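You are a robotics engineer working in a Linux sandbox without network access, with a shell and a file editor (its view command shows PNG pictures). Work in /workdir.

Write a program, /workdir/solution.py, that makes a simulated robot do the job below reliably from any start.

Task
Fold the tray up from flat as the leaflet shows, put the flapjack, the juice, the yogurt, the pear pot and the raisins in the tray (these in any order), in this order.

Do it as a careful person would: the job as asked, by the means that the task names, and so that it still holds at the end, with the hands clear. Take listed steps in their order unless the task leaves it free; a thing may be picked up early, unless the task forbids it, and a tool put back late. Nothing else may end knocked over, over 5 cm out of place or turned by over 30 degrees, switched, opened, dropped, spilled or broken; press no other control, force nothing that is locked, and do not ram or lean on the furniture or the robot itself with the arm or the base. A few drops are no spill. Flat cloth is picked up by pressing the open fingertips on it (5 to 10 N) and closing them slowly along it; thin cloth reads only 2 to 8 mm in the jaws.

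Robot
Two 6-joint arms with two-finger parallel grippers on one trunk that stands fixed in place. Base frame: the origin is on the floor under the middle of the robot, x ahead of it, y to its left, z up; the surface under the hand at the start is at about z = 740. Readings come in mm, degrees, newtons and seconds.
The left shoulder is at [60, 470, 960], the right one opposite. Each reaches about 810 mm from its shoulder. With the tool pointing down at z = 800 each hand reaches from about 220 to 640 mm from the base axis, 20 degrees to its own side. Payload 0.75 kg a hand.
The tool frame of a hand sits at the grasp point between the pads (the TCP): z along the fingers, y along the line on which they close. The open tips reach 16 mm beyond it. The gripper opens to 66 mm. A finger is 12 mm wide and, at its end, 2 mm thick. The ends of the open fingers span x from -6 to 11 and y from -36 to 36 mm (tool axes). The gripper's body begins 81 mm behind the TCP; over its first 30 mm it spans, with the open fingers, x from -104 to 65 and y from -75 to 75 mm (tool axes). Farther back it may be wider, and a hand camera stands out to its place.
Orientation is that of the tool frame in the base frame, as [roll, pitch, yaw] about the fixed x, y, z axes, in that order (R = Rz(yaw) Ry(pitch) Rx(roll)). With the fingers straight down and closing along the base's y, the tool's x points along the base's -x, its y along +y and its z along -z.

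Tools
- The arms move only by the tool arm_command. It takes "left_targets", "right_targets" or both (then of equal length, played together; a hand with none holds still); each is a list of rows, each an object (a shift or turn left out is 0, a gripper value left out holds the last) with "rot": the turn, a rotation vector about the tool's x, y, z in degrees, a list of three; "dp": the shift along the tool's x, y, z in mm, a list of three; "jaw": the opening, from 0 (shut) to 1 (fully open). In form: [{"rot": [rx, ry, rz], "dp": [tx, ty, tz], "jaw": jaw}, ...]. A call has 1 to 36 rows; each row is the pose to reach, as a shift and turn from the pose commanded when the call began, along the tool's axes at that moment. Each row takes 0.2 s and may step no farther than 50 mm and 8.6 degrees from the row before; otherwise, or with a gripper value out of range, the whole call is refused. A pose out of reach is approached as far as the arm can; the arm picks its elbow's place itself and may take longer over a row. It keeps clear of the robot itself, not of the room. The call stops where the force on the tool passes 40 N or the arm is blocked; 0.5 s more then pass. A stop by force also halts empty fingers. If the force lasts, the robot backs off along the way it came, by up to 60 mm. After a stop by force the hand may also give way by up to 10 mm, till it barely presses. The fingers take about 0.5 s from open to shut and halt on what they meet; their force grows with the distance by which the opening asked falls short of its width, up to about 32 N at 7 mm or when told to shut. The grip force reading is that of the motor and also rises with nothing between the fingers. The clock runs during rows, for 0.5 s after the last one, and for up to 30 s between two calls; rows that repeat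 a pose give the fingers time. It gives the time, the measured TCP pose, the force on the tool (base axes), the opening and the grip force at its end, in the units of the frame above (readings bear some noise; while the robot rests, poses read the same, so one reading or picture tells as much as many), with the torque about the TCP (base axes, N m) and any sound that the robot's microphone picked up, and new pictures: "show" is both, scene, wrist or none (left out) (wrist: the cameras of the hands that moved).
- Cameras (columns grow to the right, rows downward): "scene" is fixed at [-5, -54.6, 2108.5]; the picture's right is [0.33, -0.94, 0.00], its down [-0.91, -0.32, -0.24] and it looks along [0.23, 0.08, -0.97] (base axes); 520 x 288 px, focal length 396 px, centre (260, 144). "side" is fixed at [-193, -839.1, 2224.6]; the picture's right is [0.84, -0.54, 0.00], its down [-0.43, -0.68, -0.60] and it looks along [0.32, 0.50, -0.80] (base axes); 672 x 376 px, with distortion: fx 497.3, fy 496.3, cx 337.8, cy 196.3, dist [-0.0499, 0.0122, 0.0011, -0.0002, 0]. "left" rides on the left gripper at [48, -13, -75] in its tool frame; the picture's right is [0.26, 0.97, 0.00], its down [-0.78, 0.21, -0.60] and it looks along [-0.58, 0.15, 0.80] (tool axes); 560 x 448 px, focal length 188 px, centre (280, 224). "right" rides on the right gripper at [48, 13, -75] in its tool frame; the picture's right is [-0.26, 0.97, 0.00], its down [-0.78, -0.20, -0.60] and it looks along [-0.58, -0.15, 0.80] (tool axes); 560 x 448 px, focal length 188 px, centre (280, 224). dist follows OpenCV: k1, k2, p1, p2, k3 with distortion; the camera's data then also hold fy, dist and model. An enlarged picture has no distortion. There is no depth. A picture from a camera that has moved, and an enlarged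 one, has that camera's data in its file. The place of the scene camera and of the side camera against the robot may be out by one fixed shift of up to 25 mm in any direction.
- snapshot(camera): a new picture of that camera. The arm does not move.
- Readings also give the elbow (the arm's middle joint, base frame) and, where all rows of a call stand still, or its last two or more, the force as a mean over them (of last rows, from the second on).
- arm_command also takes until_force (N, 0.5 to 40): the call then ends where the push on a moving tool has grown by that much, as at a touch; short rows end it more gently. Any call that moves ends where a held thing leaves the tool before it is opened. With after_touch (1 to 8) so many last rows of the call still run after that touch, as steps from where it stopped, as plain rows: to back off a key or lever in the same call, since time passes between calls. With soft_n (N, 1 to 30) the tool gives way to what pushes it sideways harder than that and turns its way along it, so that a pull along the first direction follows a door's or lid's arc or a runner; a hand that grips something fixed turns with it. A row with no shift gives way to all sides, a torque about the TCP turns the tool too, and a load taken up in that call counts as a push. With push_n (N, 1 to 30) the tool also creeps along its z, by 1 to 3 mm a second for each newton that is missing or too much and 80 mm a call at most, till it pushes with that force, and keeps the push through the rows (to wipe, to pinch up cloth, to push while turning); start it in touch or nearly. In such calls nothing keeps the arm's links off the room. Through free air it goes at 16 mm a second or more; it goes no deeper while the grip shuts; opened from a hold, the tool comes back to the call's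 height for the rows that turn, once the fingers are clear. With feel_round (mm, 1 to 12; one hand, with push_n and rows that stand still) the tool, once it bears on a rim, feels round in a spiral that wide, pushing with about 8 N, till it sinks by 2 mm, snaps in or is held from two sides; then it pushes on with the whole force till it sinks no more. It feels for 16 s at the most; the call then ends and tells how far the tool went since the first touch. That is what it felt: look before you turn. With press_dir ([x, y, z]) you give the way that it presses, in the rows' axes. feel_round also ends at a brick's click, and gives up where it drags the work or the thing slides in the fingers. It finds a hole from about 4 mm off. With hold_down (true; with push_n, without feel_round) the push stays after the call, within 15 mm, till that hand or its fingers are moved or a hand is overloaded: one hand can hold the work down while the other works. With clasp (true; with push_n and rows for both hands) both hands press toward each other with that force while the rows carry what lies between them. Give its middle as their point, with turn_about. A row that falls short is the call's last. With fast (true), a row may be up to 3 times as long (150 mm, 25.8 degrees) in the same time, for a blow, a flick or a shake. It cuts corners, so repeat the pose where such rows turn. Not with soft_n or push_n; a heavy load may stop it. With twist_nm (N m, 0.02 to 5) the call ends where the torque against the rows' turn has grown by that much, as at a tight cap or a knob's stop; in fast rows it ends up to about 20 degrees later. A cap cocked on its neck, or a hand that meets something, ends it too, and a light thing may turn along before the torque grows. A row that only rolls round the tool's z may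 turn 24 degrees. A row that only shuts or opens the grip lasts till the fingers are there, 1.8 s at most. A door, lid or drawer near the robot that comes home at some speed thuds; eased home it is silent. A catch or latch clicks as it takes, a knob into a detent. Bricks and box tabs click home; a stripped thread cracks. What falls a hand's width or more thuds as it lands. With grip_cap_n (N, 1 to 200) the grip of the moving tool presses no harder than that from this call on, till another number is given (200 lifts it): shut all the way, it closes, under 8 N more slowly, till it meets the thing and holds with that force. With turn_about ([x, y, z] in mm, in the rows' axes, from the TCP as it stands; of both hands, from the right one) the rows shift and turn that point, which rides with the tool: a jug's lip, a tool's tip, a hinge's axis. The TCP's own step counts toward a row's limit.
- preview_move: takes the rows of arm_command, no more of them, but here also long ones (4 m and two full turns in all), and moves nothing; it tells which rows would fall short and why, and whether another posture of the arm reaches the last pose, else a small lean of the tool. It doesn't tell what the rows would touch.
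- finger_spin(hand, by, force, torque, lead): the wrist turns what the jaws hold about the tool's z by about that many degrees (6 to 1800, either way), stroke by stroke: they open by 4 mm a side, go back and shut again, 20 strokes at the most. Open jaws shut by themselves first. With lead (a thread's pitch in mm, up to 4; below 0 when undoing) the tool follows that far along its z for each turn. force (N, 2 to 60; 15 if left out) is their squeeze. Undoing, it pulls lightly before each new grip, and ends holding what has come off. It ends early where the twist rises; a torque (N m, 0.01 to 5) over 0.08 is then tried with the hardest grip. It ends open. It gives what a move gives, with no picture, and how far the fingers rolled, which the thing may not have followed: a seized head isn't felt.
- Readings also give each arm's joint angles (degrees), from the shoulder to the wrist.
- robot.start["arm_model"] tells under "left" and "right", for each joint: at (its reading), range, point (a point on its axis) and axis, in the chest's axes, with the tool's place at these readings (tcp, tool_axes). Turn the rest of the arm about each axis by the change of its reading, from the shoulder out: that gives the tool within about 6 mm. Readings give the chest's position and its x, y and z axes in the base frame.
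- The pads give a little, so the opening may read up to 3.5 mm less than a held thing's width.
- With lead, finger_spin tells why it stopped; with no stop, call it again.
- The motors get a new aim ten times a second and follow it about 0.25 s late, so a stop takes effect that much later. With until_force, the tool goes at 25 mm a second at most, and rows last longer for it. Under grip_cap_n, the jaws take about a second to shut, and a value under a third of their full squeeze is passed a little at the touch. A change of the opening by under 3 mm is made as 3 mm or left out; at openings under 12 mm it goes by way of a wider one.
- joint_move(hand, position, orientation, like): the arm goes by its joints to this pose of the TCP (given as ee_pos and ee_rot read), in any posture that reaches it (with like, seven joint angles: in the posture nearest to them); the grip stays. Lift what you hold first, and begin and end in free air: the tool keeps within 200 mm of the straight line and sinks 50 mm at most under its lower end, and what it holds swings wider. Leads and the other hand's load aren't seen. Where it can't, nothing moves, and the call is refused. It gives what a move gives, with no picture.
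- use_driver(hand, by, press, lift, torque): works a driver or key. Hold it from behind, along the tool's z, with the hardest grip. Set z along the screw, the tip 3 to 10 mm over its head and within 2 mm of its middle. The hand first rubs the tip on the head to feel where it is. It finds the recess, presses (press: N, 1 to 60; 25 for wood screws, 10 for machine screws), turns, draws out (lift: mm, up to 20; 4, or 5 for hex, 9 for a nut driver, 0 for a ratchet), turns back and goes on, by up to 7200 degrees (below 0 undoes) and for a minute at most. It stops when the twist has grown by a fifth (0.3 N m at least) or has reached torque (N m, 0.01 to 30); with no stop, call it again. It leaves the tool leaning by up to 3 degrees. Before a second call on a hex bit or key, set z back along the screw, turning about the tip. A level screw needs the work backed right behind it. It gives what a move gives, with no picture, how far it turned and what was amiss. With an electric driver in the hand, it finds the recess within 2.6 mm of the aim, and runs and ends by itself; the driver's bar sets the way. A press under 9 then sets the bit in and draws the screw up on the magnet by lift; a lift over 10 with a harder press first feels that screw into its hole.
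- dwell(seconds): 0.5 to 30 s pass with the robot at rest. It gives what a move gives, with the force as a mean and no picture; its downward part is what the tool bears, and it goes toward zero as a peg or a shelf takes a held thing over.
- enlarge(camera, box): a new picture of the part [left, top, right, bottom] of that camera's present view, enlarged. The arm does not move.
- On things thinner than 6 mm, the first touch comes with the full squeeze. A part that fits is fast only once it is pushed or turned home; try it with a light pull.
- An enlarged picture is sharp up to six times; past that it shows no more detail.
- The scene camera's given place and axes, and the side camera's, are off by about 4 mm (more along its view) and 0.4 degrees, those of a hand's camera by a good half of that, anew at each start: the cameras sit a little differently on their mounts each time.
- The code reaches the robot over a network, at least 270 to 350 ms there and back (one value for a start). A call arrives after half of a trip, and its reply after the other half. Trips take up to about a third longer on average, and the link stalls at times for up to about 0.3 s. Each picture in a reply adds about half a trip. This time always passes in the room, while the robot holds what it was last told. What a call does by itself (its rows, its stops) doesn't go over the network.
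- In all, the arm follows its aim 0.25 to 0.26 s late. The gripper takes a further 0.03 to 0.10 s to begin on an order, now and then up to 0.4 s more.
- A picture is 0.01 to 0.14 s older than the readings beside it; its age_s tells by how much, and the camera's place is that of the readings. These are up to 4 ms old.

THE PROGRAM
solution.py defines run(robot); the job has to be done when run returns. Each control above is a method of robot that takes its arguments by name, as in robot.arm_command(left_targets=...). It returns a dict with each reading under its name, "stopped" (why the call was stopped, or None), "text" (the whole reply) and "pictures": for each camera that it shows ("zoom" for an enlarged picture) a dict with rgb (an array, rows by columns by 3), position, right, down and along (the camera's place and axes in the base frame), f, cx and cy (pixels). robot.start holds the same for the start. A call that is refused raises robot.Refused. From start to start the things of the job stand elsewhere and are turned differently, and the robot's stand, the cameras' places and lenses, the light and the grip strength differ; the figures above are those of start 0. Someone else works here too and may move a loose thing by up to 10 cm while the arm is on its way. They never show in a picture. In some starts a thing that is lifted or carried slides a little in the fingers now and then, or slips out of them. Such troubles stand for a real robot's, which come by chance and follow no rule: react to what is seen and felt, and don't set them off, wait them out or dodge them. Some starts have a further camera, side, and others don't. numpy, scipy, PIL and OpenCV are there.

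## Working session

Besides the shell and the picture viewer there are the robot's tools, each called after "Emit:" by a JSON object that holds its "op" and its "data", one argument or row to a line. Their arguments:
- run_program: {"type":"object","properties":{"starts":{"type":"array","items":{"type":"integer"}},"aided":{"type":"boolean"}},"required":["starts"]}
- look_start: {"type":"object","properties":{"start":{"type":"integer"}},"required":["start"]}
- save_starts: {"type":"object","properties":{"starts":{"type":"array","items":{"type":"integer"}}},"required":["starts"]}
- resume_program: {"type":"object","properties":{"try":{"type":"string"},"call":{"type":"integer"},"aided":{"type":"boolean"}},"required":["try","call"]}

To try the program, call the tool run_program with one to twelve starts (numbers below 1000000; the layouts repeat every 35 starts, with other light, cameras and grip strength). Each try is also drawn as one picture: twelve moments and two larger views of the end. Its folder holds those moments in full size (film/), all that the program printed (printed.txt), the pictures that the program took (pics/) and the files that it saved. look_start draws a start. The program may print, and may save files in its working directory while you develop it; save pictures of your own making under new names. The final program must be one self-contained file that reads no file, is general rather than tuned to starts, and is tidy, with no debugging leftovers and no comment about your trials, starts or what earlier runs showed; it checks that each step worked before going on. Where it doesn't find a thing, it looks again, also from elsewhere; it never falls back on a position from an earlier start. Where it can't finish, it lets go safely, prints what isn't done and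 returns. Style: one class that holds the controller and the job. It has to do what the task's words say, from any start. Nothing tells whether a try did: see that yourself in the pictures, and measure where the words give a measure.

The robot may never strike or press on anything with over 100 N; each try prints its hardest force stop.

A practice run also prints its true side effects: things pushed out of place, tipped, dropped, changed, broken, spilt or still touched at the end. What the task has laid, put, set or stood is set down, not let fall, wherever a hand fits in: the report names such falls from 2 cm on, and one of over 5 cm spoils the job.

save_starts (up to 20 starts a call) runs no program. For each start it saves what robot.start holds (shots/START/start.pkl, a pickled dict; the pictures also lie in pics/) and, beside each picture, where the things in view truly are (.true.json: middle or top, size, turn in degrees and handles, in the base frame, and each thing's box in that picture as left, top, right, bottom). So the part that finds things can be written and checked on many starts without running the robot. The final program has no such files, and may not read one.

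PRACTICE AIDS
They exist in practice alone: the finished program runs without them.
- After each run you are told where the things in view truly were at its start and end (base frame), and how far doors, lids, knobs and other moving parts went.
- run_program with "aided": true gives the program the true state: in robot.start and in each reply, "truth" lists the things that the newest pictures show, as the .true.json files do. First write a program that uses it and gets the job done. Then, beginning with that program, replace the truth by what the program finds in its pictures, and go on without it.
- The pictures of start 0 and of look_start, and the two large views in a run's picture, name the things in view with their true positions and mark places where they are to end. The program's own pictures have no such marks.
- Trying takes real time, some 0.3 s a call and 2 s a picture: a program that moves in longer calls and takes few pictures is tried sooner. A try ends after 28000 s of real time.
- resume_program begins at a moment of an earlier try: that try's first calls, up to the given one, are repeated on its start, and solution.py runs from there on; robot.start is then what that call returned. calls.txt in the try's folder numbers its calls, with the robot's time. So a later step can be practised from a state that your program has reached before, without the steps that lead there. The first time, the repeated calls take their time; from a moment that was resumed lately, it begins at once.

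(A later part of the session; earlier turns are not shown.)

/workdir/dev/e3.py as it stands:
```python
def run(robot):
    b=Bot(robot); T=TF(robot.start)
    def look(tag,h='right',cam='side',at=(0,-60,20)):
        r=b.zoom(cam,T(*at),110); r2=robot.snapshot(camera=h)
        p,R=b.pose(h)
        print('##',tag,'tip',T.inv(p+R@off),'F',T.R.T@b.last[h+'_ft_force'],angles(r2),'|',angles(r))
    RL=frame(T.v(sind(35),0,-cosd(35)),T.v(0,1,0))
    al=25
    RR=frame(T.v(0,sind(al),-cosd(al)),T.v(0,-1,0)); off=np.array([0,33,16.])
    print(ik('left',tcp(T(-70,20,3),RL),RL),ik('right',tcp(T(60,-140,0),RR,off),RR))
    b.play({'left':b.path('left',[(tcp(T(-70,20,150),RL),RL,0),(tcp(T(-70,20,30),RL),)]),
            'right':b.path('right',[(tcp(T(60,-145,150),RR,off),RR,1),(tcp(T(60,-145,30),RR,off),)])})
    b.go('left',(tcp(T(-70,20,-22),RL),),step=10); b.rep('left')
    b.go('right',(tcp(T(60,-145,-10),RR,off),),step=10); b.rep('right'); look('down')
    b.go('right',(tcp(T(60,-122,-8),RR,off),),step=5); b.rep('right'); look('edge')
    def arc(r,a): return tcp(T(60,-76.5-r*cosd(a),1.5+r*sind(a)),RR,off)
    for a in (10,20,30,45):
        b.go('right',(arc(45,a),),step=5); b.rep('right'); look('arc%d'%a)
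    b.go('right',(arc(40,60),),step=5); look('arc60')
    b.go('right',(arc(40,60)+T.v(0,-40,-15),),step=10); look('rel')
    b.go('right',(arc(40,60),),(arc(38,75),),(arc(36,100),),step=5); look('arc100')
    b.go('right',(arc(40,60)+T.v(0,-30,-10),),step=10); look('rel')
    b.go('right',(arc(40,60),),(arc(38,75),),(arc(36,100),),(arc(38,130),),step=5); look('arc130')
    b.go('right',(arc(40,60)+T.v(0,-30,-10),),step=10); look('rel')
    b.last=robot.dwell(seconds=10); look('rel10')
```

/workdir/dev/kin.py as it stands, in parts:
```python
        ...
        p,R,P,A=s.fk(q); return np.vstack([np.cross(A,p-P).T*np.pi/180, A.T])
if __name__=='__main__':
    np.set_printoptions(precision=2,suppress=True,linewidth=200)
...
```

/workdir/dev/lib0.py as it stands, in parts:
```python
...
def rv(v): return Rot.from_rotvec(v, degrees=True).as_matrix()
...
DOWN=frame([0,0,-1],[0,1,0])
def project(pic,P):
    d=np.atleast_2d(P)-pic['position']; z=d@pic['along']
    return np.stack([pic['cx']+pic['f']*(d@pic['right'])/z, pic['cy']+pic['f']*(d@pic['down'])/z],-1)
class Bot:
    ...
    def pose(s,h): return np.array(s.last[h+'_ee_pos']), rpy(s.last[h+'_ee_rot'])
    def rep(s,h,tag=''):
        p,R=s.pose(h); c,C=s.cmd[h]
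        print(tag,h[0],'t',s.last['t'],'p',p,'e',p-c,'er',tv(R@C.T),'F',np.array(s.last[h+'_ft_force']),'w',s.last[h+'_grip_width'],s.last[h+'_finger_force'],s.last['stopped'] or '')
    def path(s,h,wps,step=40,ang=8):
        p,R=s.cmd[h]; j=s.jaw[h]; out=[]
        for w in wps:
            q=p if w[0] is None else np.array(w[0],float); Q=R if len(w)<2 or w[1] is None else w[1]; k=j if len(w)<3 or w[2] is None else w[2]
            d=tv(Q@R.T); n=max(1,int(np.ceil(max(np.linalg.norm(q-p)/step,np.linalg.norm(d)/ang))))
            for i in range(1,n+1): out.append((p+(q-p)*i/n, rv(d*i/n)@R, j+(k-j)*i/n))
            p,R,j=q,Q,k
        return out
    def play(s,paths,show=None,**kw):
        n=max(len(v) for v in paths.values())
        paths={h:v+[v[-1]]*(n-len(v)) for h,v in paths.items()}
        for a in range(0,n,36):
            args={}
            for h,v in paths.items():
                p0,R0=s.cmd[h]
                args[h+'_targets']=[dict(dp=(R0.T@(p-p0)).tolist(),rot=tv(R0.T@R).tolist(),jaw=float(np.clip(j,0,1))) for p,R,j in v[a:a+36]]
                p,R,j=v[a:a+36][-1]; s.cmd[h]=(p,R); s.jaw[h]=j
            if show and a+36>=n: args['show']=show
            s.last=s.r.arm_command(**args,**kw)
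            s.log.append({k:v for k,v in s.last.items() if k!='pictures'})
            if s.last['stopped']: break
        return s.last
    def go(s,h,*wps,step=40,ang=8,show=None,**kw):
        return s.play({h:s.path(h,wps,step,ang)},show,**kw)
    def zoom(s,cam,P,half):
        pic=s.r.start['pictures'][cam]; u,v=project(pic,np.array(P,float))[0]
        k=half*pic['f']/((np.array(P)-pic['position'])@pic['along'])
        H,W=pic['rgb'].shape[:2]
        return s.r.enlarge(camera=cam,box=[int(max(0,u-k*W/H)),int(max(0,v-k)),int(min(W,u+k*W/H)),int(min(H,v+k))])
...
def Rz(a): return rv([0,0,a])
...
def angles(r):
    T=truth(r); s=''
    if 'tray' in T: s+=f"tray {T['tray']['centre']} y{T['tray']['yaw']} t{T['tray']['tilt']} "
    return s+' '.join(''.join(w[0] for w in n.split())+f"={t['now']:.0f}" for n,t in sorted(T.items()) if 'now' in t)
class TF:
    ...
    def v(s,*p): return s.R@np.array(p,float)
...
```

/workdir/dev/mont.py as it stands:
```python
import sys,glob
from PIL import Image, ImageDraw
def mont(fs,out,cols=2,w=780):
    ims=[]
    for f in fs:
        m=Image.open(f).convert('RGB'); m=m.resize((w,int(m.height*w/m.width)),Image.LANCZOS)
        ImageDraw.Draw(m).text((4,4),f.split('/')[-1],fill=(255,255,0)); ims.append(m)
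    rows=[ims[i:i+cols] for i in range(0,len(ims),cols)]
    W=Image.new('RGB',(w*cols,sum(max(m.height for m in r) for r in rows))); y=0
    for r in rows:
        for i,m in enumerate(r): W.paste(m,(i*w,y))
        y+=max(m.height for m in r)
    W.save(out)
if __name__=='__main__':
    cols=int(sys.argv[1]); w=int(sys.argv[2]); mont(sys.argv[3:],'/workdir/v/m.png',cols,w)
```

Emit:
{"op": "run_program", "data": {
  "starts": [31],
  "aided": true
}}

```text
start 31: the program ran to its end; ended at 16 s after 24 calls; force stops 0; side effects: none; picture: runs/008_start31/film.png
truly, at the start (base frame, mm): tray middle [396.0, -55.0, 741.0], turned -91.0 degrees; flapjack middle [475.0, -439.0, 751.0], turned 65.0 degrees; tray inside top [400.0, -55.0, 743.0], turned -91.0 degrees; juice middle [430.0, 334.0, 792.0], turned 59.0 degrees; yogurt middle [352.0, -473.0, 783.0], turned -104.0 degrees; pear pot middle [301.0, -353.0, 764.0], turned -169.0 degrees; raisins middle [366.0, 260.0, 776.0], turned 171.0 degrees; tray left outer wall middle [399.0, 85.0, 741.0], turned to 0.0 degrees (shut 90.0, open 0.0); tray right inner wall middle [392.0, -254.0, 741.0], turned to 0.0 degrees (shut 90.0, open 0.0); tray left front ear middle [297.0, 91.0, 741.0], turned to 0.0 degrees (shut 90.0, open 0.0); tray left wall top middle [399.0, 115.0, 741.0], turned to 0.0 degrees (shut 90.0, open 0.0); tray right wall top middle [392.0, -225.0, 741.0], turned to 0.0 degrees (shut 90.0, open 0.0); tray front wall middle [293.0, -53.0, 741.0], turned to 0.0 degrees (shut 90.0, open 0.0); tray left inner wall middle [400.0, 144.0, 741.0], turned to 0.0 degrees (shut 90.0, open 0.0); tray right outer wall middle [393.0, -195.0, 741.0], turned to 0.0 degrees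 (shut 90.0, open 0.0); tray right front ear middle [291.0, -198.0, 741.0], turned to 0.0 degrees (shut 90.0, open 0.0)
truly, at the end (base frame, mm): tray middle [396.0, -55.0, 741.0], turned -91.0 degrees; flapjack middle [475.0, -439.0, 751.0], turned 65.0 degrees; tray inside top [400.0, -55.0, 743.0], turned -91.0 degrees; juice middle [430.0, 334.0, 792.0], turned 59.0 degrees; yogurt middle [352.0, -473.0, 783.0], turned -104.0 degrees; pear pot middle [301.0, -353.0, 764.0], turned -169.0 degrees; raisins middle [366.0, 260.0, 776.0], turned 171.0 degrees; tray front wall middle [293.0, -53.0, 741.0], turned to 0.0 degrees (shut 90.0, open 0.0); tray right front ear middle [291.0, -198.0, 741.0], turned to 0.0 degrees (shut 90.0, open 0.0); tray right outer wall middle [393.0, -195.0, 741.0], turned to 0.0 degrees (shut 90.0, open 0.0); tray right wall top middle [392.0, -225.0, 741.0], turned to 0.0 degrees (shut 90.0, open 0.0); tray right inner wall middle [392.0, -254.0, 741.0], turned to 0.0 degrees (shut 90.0, open 0.0); tray left front ear middle [297.0, 91.0, 741.0], turned to 0.0 degrees (shut 90.0, open 0.0); tray back wall middle [499.0, -57.0, 741.0], turned to 0.0 degrees (shut 90.0, open 0.0); tray left outer wall middle [399.0, 85.0, 741.0], turned to 0.0 degrees (shut 90.0, open 0.0); tray right back ear middle [495.0, -202.0, 741.0], turned to 0.0 degrees (shut 90.0, open 0.0)
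truly, parts that move: tray left outer wall turns from 90 (shut) to 0 (open) degrees: 0 at the start, 0 to 0 on the way, 0 at the end; tray right inner wall turns from 90 (shut) to 0 (open) degrees: 0 at the start, 0 to 0 on the way, 0 at the end; tray left front ear turns from 90 (shut) to 0 (open) degrees: 0 at the start, 0 to 0 on the way, 0 at the end; tray left wall top turns from 90 (shut) to 0 (open) degrees: 0 at the start, 0 to 0 on the way, 0 at the end; tray right wall top turns from 90 (shut) to 0 (open) degrees: 0 at the start, 0 to 0 on the way, 0 at the end; tray front wall turns from 90 (shut) to 0 (open) degrees: 0 at the start, 0 to 0 on the way, 0 at the end; tray left inner wall turns from 90 (shut) to 0 (open) degrees: 0 at the start, 0 to 0 on the way, 0 at the end; tray right outer wall turns from 90 (shut) to 0 (open) degrees: 0 at the start, 0 to 0 on the way, 0 at the end
t the robot's body; short by 21.0 mm and 0.0 degrees; no clear posture reaches the last pose from here; it does with the tool turned by [0.0, 30.0, 0.0] degrees about 
25 250 [ 188.6 -115.   949.7] right hand would fall short: row 8, 9 (row 8: the arm would meet the robot's body; short by 5.0 mm and 0.0 degrees; no clear posture reaches the last pose from here; it does with the tool turned by [-10.0, 11.0, -5.0] degrees abou
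25 275 [ 213.6 -115.   949.7] every row is in reach
25 300 [ 238.6 -115.   949.7] every row is in reach
40 200 [  86.4 -115.   926.7] right hand would fall short: row 6, 7, 8, 9 (row 6: the arm would meet the robot's body; short by 20.0 mm and 0.0 degrees; no clear posture reaches the last pose from here)
40 225 [ 111.4 -115.   926.7] right hand would fall short: row 6, 7, 8, 9 (row 6: the arm would meet the robot's body; short by 6.0 mm and 0.0 degrees; no clear posture reaches the last pose from here)
40 250 [ 136.4 -115.   926.7] right hand would fall short: row 7, 8, 9 (row 7: the arm would meet the robot's body; short by 10.0 mm and 0.0 degrees; no clear posture reaches the last pose from here; it does with the tool turned by [0.0, 30.0, 0.0] degrees abo
40 275 [ 161.4 -115.   926.7] right hand would fall short: row 8, 9 (row 8: the arm would meet the robot's body; short by 15.0 mm and 0.0 degrees; no clear posture reaches the last pose from here; it does with the tool turned by [-8.0, 11.0, -7.0] degrees abou
40 300 [ 186.4 -115.   926.7] every row is in reach
t: 15.2
left_ee_pos: [298.5, 431.1, 997.9]
left_ee_rot: [-179.0, -0.3, 180.0]
left_ft_force: [4.3, -1.6, 1.0]
left_wrist_torque: [0.03, -0.09, 0.0]
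left_grip_width: 66.0
left_finger_force: 0.0
left_joint angles: [8.4, -20.8, 0.0, 123.1, 1.0, 77.9, 8.1]
left_elbow: [10.1, 477.1, 1262.1]
right_ee_pos: [275.8, -115.7, 801.2]
right_ee_rot: [-154.3, -0.1, -90.0]
right_ft_force: [-0.4, 1.6, 0.4]
right_wrist_torque: [-0.13, 0.02, -0.05]
right_grip_width: 66.0
right_finger_force: 0.1
right_joint angles: [70.0, 24.9, 0.0, 114.0, -40.2, 39.2, 11.2]
right_elbow: [122.1, -300.9, 1207.1]
right hand out of reach, approached as far as the arm can: row 4 (row 4: the arm would meet the robot's body; short by 9.0 mm and 0.0 degrees)
right joints allow a turn about the tool's z of: [0.0, 0.0]
chest position: [0.1, 0.0, 960.0]
chest axes: [[1.0, 0.0, 0.0], [0.0, 1.0, 0.0], [0.0, 0.0, 1.0]]
 r t 15.2 p [ 275.8 -115.7  801.2] e [ 2.7 -0.7 12.8] er [-0.1 -0.7  0. ] F [-0.4  1.6  0.4] w 66.0 0.1
```

```bash
cd /workdir; head -20 runs/008_start31/printed.txt | cut -c1-170; python3 dev/mont.py 2 780 $(ls runs/008_start31/pics/*zoom.png) runs/008_start31/pics/000_side.png shots/3/pics/000_side.png shots/11/pics/000_side.png
```

```text
0 200 [ 233. -115.  956.] right hand would fall short: row 8, 9 (row 8: the arm would meet the robot's body; short by 5.0 mm and 0.0 degrees; no clear posture reaches the
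0 225 [ 258. -115.  956.] every row is in reach
0 250 [ 283. -115.  956.] every row is in reach
0 275 [ 308. -115.  956.] every row is in reach
0 300 [ 333. -115.  956.] every row is in reach
10 200 [ 195.  -115.   958.4] right hand would fall short: row 7, 8, 9 (row 7: the arm would meet the robot's body; short by 14.0 mm and 0.0 degrees; no clear posture rea
10 225 [ 220.  -115.   958.4] right hand would fall short: row 9 (row 9: the arm would meet the robot's body; short by 11.0 mm and 0.0 degrees; no clear posture reaches t
10 250 [ 245.  -115.   958.4] every row is in reach
10 275 [ 270.  -115.   958.4] every row is in reach
10 300 [ 295.  -115.   958.4] every row is in reach
25 200 [ 138.6 -115.   949.7] right hand would fall short: row 6, 7, 8, 9 (row 6: the arm would meet the robot's body; short by 10.0 mm and 0.0 degrees; no clear posture 
25 225 [ 163.6 -115.   949.7] right hand would fall short: row 8, 9 (row 8: the arm would meet the robot's body; short by 21.0 mm and 0.0 degrees; no clear posture reache
25 250 [ 188.6 -115.   949.7] right hand would fall short: row 8, 9 (row 8: the arm would meet the robot's body; short by 5.0 mm and 0.0 degrees; no clear posture reaches
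25 275 [ 213.6 -115.   949.7] every row is in reach
25 300 [ 238.6 -115.   949.7] every row is in reach
40 200 [  86.4 -115.   926.7] right hand would fall short: row 6, 7, 8, 9 (row 6: the arm would meet the robot's body; short by 20.0 mm and 0.0 degrees; no clear posture 
40 225 [ 111.4 -115.   926.7] right hand would fall short: row 6, 7, 8, 9 (row 6: the arm would meet the robot's body; short by 6.0 mm and 0.0 degrees; no clear posture r
40 250 [ 136.4 -115.   926.7] right hand would fall short: row 7, 8, 9 (row 7: the arm would meet the robot's body; short by 10.0 mm and 0.0 degrees; no clear posture rea
40 275 [ 161.4 -115.   926.7] right hand would fall short: row 8, 9 (row 8: the arm would meet the robot's body; short by 15.0 mm and 0.0 degrees; no clear posture reache
40 300 [ 186.4 -115.   926.7] every row is in reach
```

View /workdir/v/m.png

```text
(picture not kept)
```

```bash
cd /workdir; python3 - <<'E'
s=open('dev/lib0.py').read()
s=s.replace("""            if s.last['stopped']: break
""","""            for ln in s.last['text'].split('\\n'):
                if 'out of reach' in ln or 'stopped' in ln or 'sound' in ln or 'heard' in ln: print('   !!',ln[:200])
            if s.last['stopped']: break
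""")
open('dev/lib0.py','w').write(s)
s=open('dev/e3.py').read()
s=s.replace("al=25","al=14").replace("T(-70,20,-22)","T(-70,20,-12)")
s=s.replace("""r=b.zoom(cam,T(*at),110); r2=robot.snapshot(camera=h)""","""r2=robot.snapshot(camera=h)""").replace(",'|',angles(r))",")")
s=s.replace("b.rep('right'); look","look").replace("-145","-142")
open('dev/e3.py','w').write(s)
E
cat dev/lib0.py dev/e3.py > solution.py
```

```text
(no output)
```

Emit:
{"op": "run_program", "data": {
  "starts": [31],
  "aided": true
}}

```text
start 31: the program ran to its end; ended at 50 s after 28 calls; force stops 0; side effects: togo is still touched; picture: runs/009_start31/film.png
truly, at the start (base frame, mm): tray middle [396.0, -55.0, 741.0], turned -91.0 degrees; flapjack middle [475.0, -439.0, 751.0], turned 65.0 degrees; tray inside top [400.0, -55.0, 743.0], turned -91.0 degrees; juice middle [430.0, 334.0, 792.0], turned 59.0 degrees; yogurt middle [352.0, -473.0, 783.0], turned -104.0 degrees; pear pot middle [301.0, -353.0, 764.0], turned -169.0 degrees; raisins middle [366.0, 260.0, 776.0], turned 171.0 degrees; tray left outer wall middle [399.0, 85.0, 741.0], turned to 0.0 degrees (shut 90.0, open 0.0); tray right inner wall middle [392.0, -254.0, 741.0], turned to 0.0 degrees (shut 90.0, open 0.0); tray left front ear middle [297.0, 91.0, 741.0], turned to 0.0 degrees (shut 90.0, open 0.0); tray left wall top middle [399.0, 115.0, 741.0], turned to 0.0 degrees (shut 90.0, open 0.0); tray right wall top middle [392.0, -225.0, 741.0], turned to 0.0 degrees (shut 90.0, open 0.0); tray front wall middle [293.0, -53.0, 741.0], turned to 0.0 degrees (shut 90.0, open 0.0); tray left inner wall middle [400.0, 144.0, 741.0], turned to 0.0 degrees (shut 90.0, open 0.0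); tray right outer wall middle [393.0, -195.0, 741.0], turned to 0.0 degrees (shut 90.0, open 0.0); tray right front ear middle [291.0, -198.0, 741.0], turned to 0.0 degrees (shut 90.0, open 0.0)
truly, at the end (base frame, mm): tray middle [404.0, -62.0, 741.0], turned -89.0 degrees; flapjack middle [475.0, -439.0, 751.0], turned 65.0 degrees; tray inside top [408.0, -62.0, 743.0], turned -89.0 degrees; juice middle [430.0, 334.0, 792.0], turned 59.0 degrees; yogurt middle [352.0, -473.0, 783.0], turned -104.0 degrees; pear pot middle [301.0, -353.0, 764.0], turned -169.0 degrees; raisins middle [366.0, 260.0, 776.0], turned 171.0 degrees; tray front wall middle [301.0, -63.0, 742.0], turned to 0.0 degrees (shut 90.0, open 0.0); tray left outer wall middle [403.0, 78.0, 742.0], turned to 0.0 degrees (shut 90.0, open 0.0); tray right front ear middle [304.0, -208.0, 742.0], turned to 0.0 degrees (shut 90.0, open 0.0); tray left wall top middle [402.0, 108.0, 742.0], turned to -0.0 degrees (shut 90.0, open 0.0); tray left back ear middle [504.0, 84.0, 742.0], turned to 0.0 degrees (shut 90.0, open 0.0); tray back wall middle [508.0, -61.0, 742.0], turned to 0.0 degrees (shut 90.0, open 0.0); tray left inner wall middle [402.0, 137.0, 742.0], turned to -0.0 degrees (shut 90.0, open 0.0); tray left front ear middle [301.0, 81.0, 742.0], turned to 0.0 degrees (shut 90.0, open 0.0); tray right outer wall middle [406.0, -202.0, 741.0], turned to -0.0 degrees (shut 90.0, open 0.0)
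truly, parts that move: tray left outer wall turns from 90 (shut) to 0 (open) degrees: 0 at the start, 0 to 0 on the way, 0 at the end; tray right inner wall turns from 90 (shut) to 0 (open) degrees: 0 at the start, 0 to 0 on the way, 0 at the end; tray left front ear turns from 90 (shut) to 0 (open) degrees: 0 at the start, 0 to 0 on the way, 0 at the end; tray left wall top turns from 90 (shut) to 0 (open) degrees: 0 at the start, 0 to 0 on the way, -0 at the end; tray right wall top turns from 90 (shut) to 0 (open) degrees: 0 at the start, 0 to 0 on the way, 0 at the end; tray front wall turns from 90 (shut) to 0 (open) degrees: 0 at the start, 0 to 0 on the way, 0 at the end; tray left inner wall turns from 90 (shut) to 0 (open) degrees: 0 at the start, 0 to 0 on the way, -0 at the end; tray right outer wall turns from 90 (shut) to 0 (open) degrees: 0 at the start, 0 to 0 on the way, -0 at the end
[ 42.7  47.9  83.1  49.4  34.4 -86.5] [ 64.   30.8 109.1 -21.8  36.1  -7.7]
 l t 5.9 p [420.9  16.  763.7] e [ 3.5 -7.8 22.6] er [-2.  -0.6 -0. ] F [-6.3  6.6 15.5] w 0.0 25.5 
## down tip [  57.5 -139.8    0.6] F [ 5.3 -7.  21.2] tray [400.0, -61.0, 741.0] y-91.0 t0 bw=0 fw=0 lbe=0 lfe=0 liw=-0 low=0 lwt=-0 rfe=0 row=0
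## edge tip [  55.7 -131.1    0.7] F [  8.4 -15.1  19.2] tray [400.0, -61.0, 741.0] y-91.0 t0 bw=0 fw=0 lbe=0 lfe=0 liw=-0 low=0 lwt=-0 rfe=0 row=0
## arc10 tip [  64.9 -122.8    1.1] F [ 0.5 -0.9 -1.7] tray [404.0, -62.0, 741.0] y-89.0 t0 bw=0 fw=0 lbe=0 lfe=0 liw=-0 low=0 lwt=-0 rfe=0 row=0
## arc20 tip [  68.3 -122.6    3.7] F [ 0.  -1.4 -3.3] tray [404.0, -62.0, 741.0] y-89.0 t0 bw=0 fw=0 lbe=0 lfe=0 liw=-0 low=0 lwt=-0 rfe=0 row=0
## arc30 tip [  68.2 -119.1   10.3] F [-0.6 -0.7 -2.5] tray [404.0, -62.0, 741.0] y-89.0 t0 bw=0 fw=0 lbe=0 lfe=0 liw=-0 low=0 lwt=-0 rfe=0 row=0
## arc45 tip [  67.6 -110.9   19.1] F [ 0.3 -0.7 -3.9] tray [404.0, -62.0, 741.0] y-89.0 t0 bw=0 fw=0 lbe=0 lfe=0 liw=-0 low=0 lwt=-0 rfe=0 row=0
## arc60 tip [ 66.7 -98.9  24.8] F [ 0.4 -0.9 -1. ] tray [404.0, -62.0, 741.0] y-89.0 t0 bw=0 fw=0 lbe=0 lfe=0 liw=-0 low=0 lwt=-0 rfe=0 row=-0
## rel tip [  66.9 -134.8   10. ] F [-4.3  2.1 -2.7] tray [404.0, -62.0, 741.0] y-89.0 t0 bw=0 fw=0 lbe=0 lfe=0 liw=-0 low=0 lwt=-0 rfe=0 row=-0
## arc100 tip [ 60.2 -69.7  38.8] F [ 4.2 -3.6  0.7] tray [404.0, -62.0, 741.0] y-89.0 t0 bw=0 fw=0 lbe=0 lfe=0 liw=-0 low=0 lwt=-0 rfe=0 row=-0
## rel tip [  66.3 -123.9   14.9] F [-3.7  2.5 -3. ] tray [404.0, -62.0, 741.0] y-89.0 t0 bw=0 fw=0 lbe=0 lfe=0 liw=-0 low=0 lwt=-0 rfe=0 row=-0
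## arc130 tip [ 60.7 -52.3  32.7] F [ 3.  -3.2  0.6] tray [404.0, -62.0, 741.0] y-89.0 t0 bw=0 fw=0 lbe=0 liw=-0 low=0 lwt=-0 rfe=0 row=-0 rwt=0
## rel tip [  65.8 -124.5   15.3] F [-3.8  1.9 -1.8] tray [404.0, -62.0, 741.0] y-89.0 t0 bw=0 fw=0 lbe=0 lfe=0 liw=-0 low=0 lwt=-0 rfe=0 row=-0
## rel10 tip [  65.5 -125.3   15.4] F [-3.9  2.2 -2.2] tray [404.0, -62.0, 741.0] y-89.0 t0 bw=0 fw=0 lbe=0 lfe=0 liw=-0 low=0 lwt=-0 rfe=0 row=-0
```

```bash
cd /workdir; cat > dev/e5.py <<'E'
def run(robot):
    b=Bot(robot); T=TF(robot.start); out=[]
    b.play({'left':b.path('left',[([300,430,1000],DOWN)]),'right':b.path('right',[([300,-430,1000],DOWN)])})
    for c,h in (((0,0,0),150),((130,0,0),140),((-130,0,0),140),((160,60,0),75),((160,-60,0),75)):
        out.append(('scene',b.zoom('scene',T(*c),h)['pictures']['zoom'],None))
    for h,sg in (('right',1),('left',-1)):
        for p,yaw,tilt in (((120,0,200),0,0),((120,0,100),0,0),((120,0,50),0,0),((120,-60,80),90,0),((120,-60,80),-60,0),((120,0,80),-90,0),((60,0,80),0,30),((60,0,80),-90,30),((60,0,80),60,30)):
            R=rv(T.v(0,sg*tilt,0))@Rz(sg*yaw)@DOWN
            q=T(sg*p[0],p[1],p[2]+16)
            b.go(h,(q,R,1),show='wrist'); out.append((h,b.last['pictures'][h],b.pose(h),b.last[h+'_joint angles']))
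            print(h,b.last[h+'_joint angles'])
        b.go(h,([300,-430*sg,1000],DOWN))
    pickle.dump((out,T.c,T.R),open('cal.pkl','wb'))
E
cat dev/lib0.py dev/e5.py > solution.py
```

```text
(no output)
```

Emit:
{"op": "run_program", "data": {
  "starts": [31,4],
  "aided": true
}}

```text
start 31: the program ran to its end; ended at 68 s after 26 calls; force stops 0; side effects: none; picture: runs/010_start31/film.png
truly, at the start (base frame, mm): tray middle [396.0, -55.0, 741.0], turned -91.0 degrees; flapjack middle [475.0, -439.0, 751.0], turned 65.0 degrees; tray inside top [400.0, -55.0, 743.0], turned -91.0 degrees; juice middle [430.0, 334.0, 792.0], turned 59.0 degrees; yogurt middle [352.0, -473.0, 783.0], turned -104.0 degrees; pear pot middle [301.0, -353.0, 764.0], turned -169.0 degrees; raisins middle [366.0, 260.0, 776.0], turned 171.0 degrees; tray left outer wall middle [399.0, 85.0, 741.0], turned to 0.0 degrees (shut 90.0, open 0.0); tray right inner wall middle [392.0, -254.0, 741.0], turned to 0.0 degrees (shut 90.0, open 0.0); tray left front ear middle [297.0, 91.0, 741.0], turned to 0.0 degrees (shut 90.0, open 0.0); tray left wall top middle [399.0, 115.0, 741.0], turned to 0.0 degrees (shut 90.0, open 0.0); tray right wall top middle [392.0, -225.0, 741.0], turned to 0.0 degrees (shut 90.0, open 0.0); tray front wall middle [293.0, -53.0, 741.0], turned to 0.0 degrees (shut 90.0, open 0.0); tray left inner wall middle [400.0, 144.0, 741.0], turned to 0.0 degrees (shut 90.0, open 0.0); tray right outer wall middle [393.0, -195.0, 741.0], turned to 0.0 degrees (shut 90.0, open 0.0); tray right front ear middle [291.0, -198.0, 741.0], turned to 0.0 degrees (shut 90.0, open 0.0)
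truly, at the end (base frame, mm): tray middle [396.0, -55.0, 741.0], turned -91.0 degrees; flapjack middle [475.0, -439.0, 751.0], turned 65.0 degrees; tray inside top [400.0, -55.0, 743.0], turned -91.0 degrees; juice middle [430.0, 334.0, 792.0], turned 59.0 degrees; yogurt middle [352.0, -473.0, 783.0], turned -104.0 degrees; pear pot middle [301.0, -353.0, 764.0], turned -169.0 degrees; raisins middle [366.0, 260.0, 776.0], turned 171.0 degrees; tray right inner wall middle [392.0, -254.0, 741.0], turned to 0.0 degrees (shut 90.0, open 0.0); tray right wall top middle [392.0, -225.0, 741.0], turned to 0.0 degrees (shut 90.0, open 0.0); tray right front ear middle [291.0, -198.0, 741.0], turned to 0.0 degrees (shut 90.0, open 0.0); tray right outer wall middle [393.0, -195.0, 741.0], turned to 0.0 degrees (shut 90.0, open 0.0); tray right back ear middle [495.0, -202.0, 741.0], turned to 0.0 degrees (shut 90.0, open 0.0); tray left inner wall middle [400.0, 144.0, 741.0], turned to 0.0 degrees (shut 90.0, open 0.0); tray left wall top middle [399.0, 115.0, 741.0], turned to 0.0 degrees (shut 90.0, open 0.0); tray left front ear middle [297.0, 91.0, 741.0], turned to 0.0 degrees (shut 90.0, open 0.0); tray left outer wall middle [399.0, 85.0, 741.0], turned to 0.0 degrees (shut 90.0, open 0.0)
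truly, parts that move: tray left outer wall turns from 90 (shut) to 0 (open) degrees: 0 at the start, 0 to 0 on the way, 0 at the end; tray right inner wall turns from 90 (shut) to 0 (open) degrees: 0 at the start, 0 to 0 on the way, 0 at the end; tray left front ear turns from 90 (shut) to 0 (open) degrees: 0 at the start, 0 to 0 on the way, 0 at the end; tray left wall top turns from 90 (shut) to 0 (open) degrees: 0 at the start, 0 to 0 on the way, 0 at the end; tray right wall top turns from 90 (shut) to 0 (open) degrees: 0 at the start, 0 to 0 on the way, 0 at the end; tray front wall turns from 90 (shut) to 0 (open) degrees: 0 at the start, 0 to 0 on the way, 0 at the end; tray left inner wall turns from 90 (shut) to 0 (open) degrees: 0 at the start, 0 to 0 on the way, 0 at the end; tray right outer wall turns from 90 (shut) to 0 (open) degrees: 0 at the start, 0 to 0 on the way, 0 at the end
right [41.2, 18.1, 0.0, 85.1, -0.1, 76.6, 41.1]
right [41.3, 25.2, 0.0, 93.5, -0.2, 60.8, 41.3]
right [41.3, 30.4, 0.0, 95.6, -0.2, 53.5, 41.3]
right [47.1, 23.1, 0.0, 105.4, -0.5, 52.8, -42.1]
right [47.1, 22.8, 0.0, 105.9, -0.2, 52.8, 106.8]
right [41.7, 27.3, 0.0, 95.0, -0.2, 57.4, 131.3]
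right [37.4, 26.3, 0.0, 103.2, 39.5, 37.5, 7.9]
right [37.4, 26.4, 0.0, 103.2, 39.8, 37.5, 97.5]
right [37.4, 26.4, 0.0, 102.9, 39.5, 37.6, -51.5]
left [50.0, 36.0, 0.0, 55.3, 0.3, 88.3, 50.1]
left [50.1, 40.2, 0.0, 66.3, 0.3, 72.7, 50.1]
left [50.0, 44.5, 0.0, 68.4, 0.3, 66.4, 50.1]
left [55.4, 36.7, 0.0, 80.9, 0.0, 63.5, -34.5]
left [55.5, 36.6, 0.0, 80.9, -0.1, 63.5, 115.1]
left [50.4, 41.6, 0.0, 68.5, 0.0, 69.3, 140.0]
left [47.3, 38.5, 0.0, 80.2, 30.4, 42.6, 27.9]
left [47.2, 38.7, 0.0, 79.7, 30.9, 42.6, 117.0]
left [47.2, 38.7, 0.0, 79.7, 30.9, 42.7, -32.2]

start 4: the program ran to its end; ended at 67 s after 26 calls; force stops 0; side effects: none; picture: runs/010_start4/film.png
truly, at the start (base frame, mm): tray middle [399.0, 8.0, 741.0], turned -87.0 degrees; flapjack middle [351.0, -295.0, 751.0], turned 160.0 degrees; tray inside top [402.0, 8.0, 743.0], turned -87.0 degrees; juice middle [362.0, 314.0, 792.0], turned -126.0 degrees; yogurt middle [421.0, -471.0, 783.0], turned 13.0 degrees; pear pot middle [466.0, -293.0, 764.0], turned 93.0 degrees; raisins middle [253.0, 297.0, 776.0], turned -20.0 degrees; tray right wall top middle [406.0, -162.0, 741.0], turned to 0.0 degrees (shut 90.0, open 0.0); tray right inner wall middle [408.0, -191.0, 741.0], turned to 0.0 degrees (shut 90.0, open 0.0); tray right outer wall middle [405.0, -132.0, 741.0], turned to 0.0 degrees (shut 90.0, open 0.0); tray left front ear middle [290.0, 148.0, 741.0], turned to 0.0 degrees (shut 90.0, open 0.0); tray right front ear middle [303.0, -141.0, 741.0], turned to 0.0 degrees (shut 90.0, open 0.0); tray left outer wall middle [392.0, 148.0, 741.0], turned to 0.0 degrees (shut 90.0, open 0.0); tray left wall top middle [391.0, 178.0, 741.0], turned to 0.0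 degrees (shut 90.0, open 0.0); tray left inner wall middle [389.0, 207.0, 741.0], turned to 0.0 degrees (shut 90.0, open 0.0); tray front wall middle [295.0, 3.0, 741.0], turned to 0.0 degrees (shut 90.0, open 0.0)
truly, at the end (base frame, mm): tray middle [399.0, 8.0, 741.0], turned -87.0 degrees; flapjack middle [351.0, -295.0, 751.0], turned 160.0 degrees; tray inside top [402.0, 8.0, 743.0], turned -87.0 degrees; juice middle [362.0, 314.0, 792.0], turned -126.0 degrees; yogurt middle [421.0, -471.0, 783.0], turned 13.0 degrees; pear pot middle [466.0, -293.0, 764.0], turned 93.0 degrees; raisins middle [253.0, 297.0, 776.0], turned -20.0 degrees; tray left inner wall middle [389.0, 207.0, 741.0], turned to 0.0 degrees (shut 90.0, open 0.0); tray right inner wall middle [408.0, -191.0, 741.0], turned to 0.0 degrees (shut 90.0, open 0.0); tray left wall top middle [391.0, 178.0, 741.0], turned to 0.0 degrees (shut 90.0, open 0.0); tray left front ear middle [290.0, 148.0, 741.0], turned to 0.0 degrees (shut 90.0, open 0.0); tray right front ear middle [303.0, -141.0, 741.0], turned to 0.0 degrees (shut 90.0, open 0.0); tray right wall top middle [406.0, -162.0, 741.0], turned to 0.0 degrees (shut 90.0, open 0.0); tray left outer wall middle [392.0, 148.0, 741.0], turned to 0.0 degrees (shut 90.0, open 0.0); tray right outer wall middle [405.0, -132.0, 741.0], turned to 0.0 degrees (shut 90.0, open 0.0); tray left back ear middle [494.0, 157.0, 741.0], turned to 0.0 degrees (shut 90.0, open 0.0)
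truly, parts that move: tray right wall top turns from 90 (shut) to 0 (open) degrees: 0 at the start, 0 to 0 on the way, 0 at the end; tray right inner wall turns from 90 (shut) to 0 (open) degrees: 0 at the start, 0 to 0 on the way, 0 at the end; tray right outer wall turns from 90 (shut) to 0 (open) degrees: 0 at the start, 0 to 0 on the way, 0 at the end; tray left front ear turns from 90 (shut) to 0 (open) degrees: 0 at the start, 0 to 0 on the way, 0 at the end; tray right front ear turns from 90 (shut) to 0 (open) degrees: 0 at the start, 0 to 0 on the way, 0 at the end; tray left outer wall turns from 90 (shut) to 0 (open) degrees: 0 at the start, 0 to 0 on the way, 0 at the end; tray left wall top turns from 90 (shut) to 0 (open) degrees: 0 at the start, 0 to 0 on the way, 0 at the end; tray left inner wall turns from 90 (shut) to 0 (open) degrees: 0 at the start, 0 to 0 on the way, 0 at the end
right [45.8, 28.6, 0.0, 68.4, 0.1, 82.8, 45.8]
right [45.9, 34.6, 0.0, 76.4, 0.1, 68.3, 45.9]
right [45.9, 38.7, 0.0, 79.3, 0.1, 61.3, 45.9]
right [51.1, 31.0, 0.0, 91.4, -0.3, 58.8, -38.4]
right [51.2, 30.9, 0.0, 91.6, -0.1, 58.8, 110.7]
right [46.3, 35.7, 0.0, 79.8, 0.0, 63.9, 135.8]
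right [42.7, 34.2, 0.0, 88.5, 34.3, 42.5, 20.0]
right [42.5, 34.2, 0.0, 88.5, 35.1, 42.4, 108.8]
right [42.5, 34.2, 0.0, 88.4, 34.4, 42.5, -40.1]
left [45.6, 24.8, 0.0, 74.6, 0.3, 80.4, 45.5]
left [45.7, 30.7, 0.0, 83.6, 0.2, 65.0, 45.6]
left [45.7, 35.4, 0.0, 85.9, 0.3, 57.9, 45.6]
left [51.4, 28.6, 0.0, 95.7, 0.1, 57.1, -38.2]
left [51.6, 28.5, 0.0, 95.9, -0.1, 56.9, 111.4]
left [46.0, 32.4, 0.0, 85.9, 0.2, 61.1, 135.3]
left [42.6, 30.5, 0.0, 95.4, 35.5, 36.9, 17.1]
left [42.5, 30.6, 0.0, 95.1, 35.7, 37.2, 106.3]
left [42.5, 30.6, 0.0, 95.0, 35.5, 37.2, -42.7]
```

```bash
cd /workdir; cat > dev/rect.py <<'E'
import pickle,sys,numpy as np,cv2
sys.path.insert(0,'dev')
from lib0 import *
def rect(pic,o,ex,ey,xr,yr,k,grid=20,gamma=1.0):
    X,Y=np.meshgrid(np.arange(xr[0],xr[1],1/k),np.arange(yr[0],yr[1],1/k))
    P=o+X[...,None]*ex+Y[...,None]*ey
    uv=project(pic,P.reshape(-1,3)).reshape(*X.shape,2).astype(np.float32)-0.5
    im=cv2.remap(pic['rgb'],uv[...,0],uv[...,1],cv2.INTER_CUBIC)
    im=(255*(im/255.)**gamma).astype(np.uint8)
    if grid:
      for x in range(int(np.ceil(xr[0]/grid))*grid,xr[1],grid):
        for y in range(int(np.ceil(yr[0]/grid))*grid,yr[1],grid):
            cv2.circle(im,(int((x-xr[0])*k),int((y-yr[0])*k)),1,(0,0,255),-1)
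            cv2.putText(im,str(y),(2,int((y-yr[0])*k)+3),0,0.35,(255,255,255))
        cv2.putText(im,str(x),(int((x-xr[0])*k)-8,12),0,0.35,(255,255,255))
    return im
if __name__=='__main__':
    out,c,R=pickle.load(open('runs/010_start4/cal.pkl','rb'))
    a=rect(out[0][1],c+[0,0,3],R[:,0],R[:,1],(-260,260),(-160,160),3)
    cv2.imwrite('v/m.png',a[...,::-1])
E
python3 dev/rect.py
```

```text
(no output)
```

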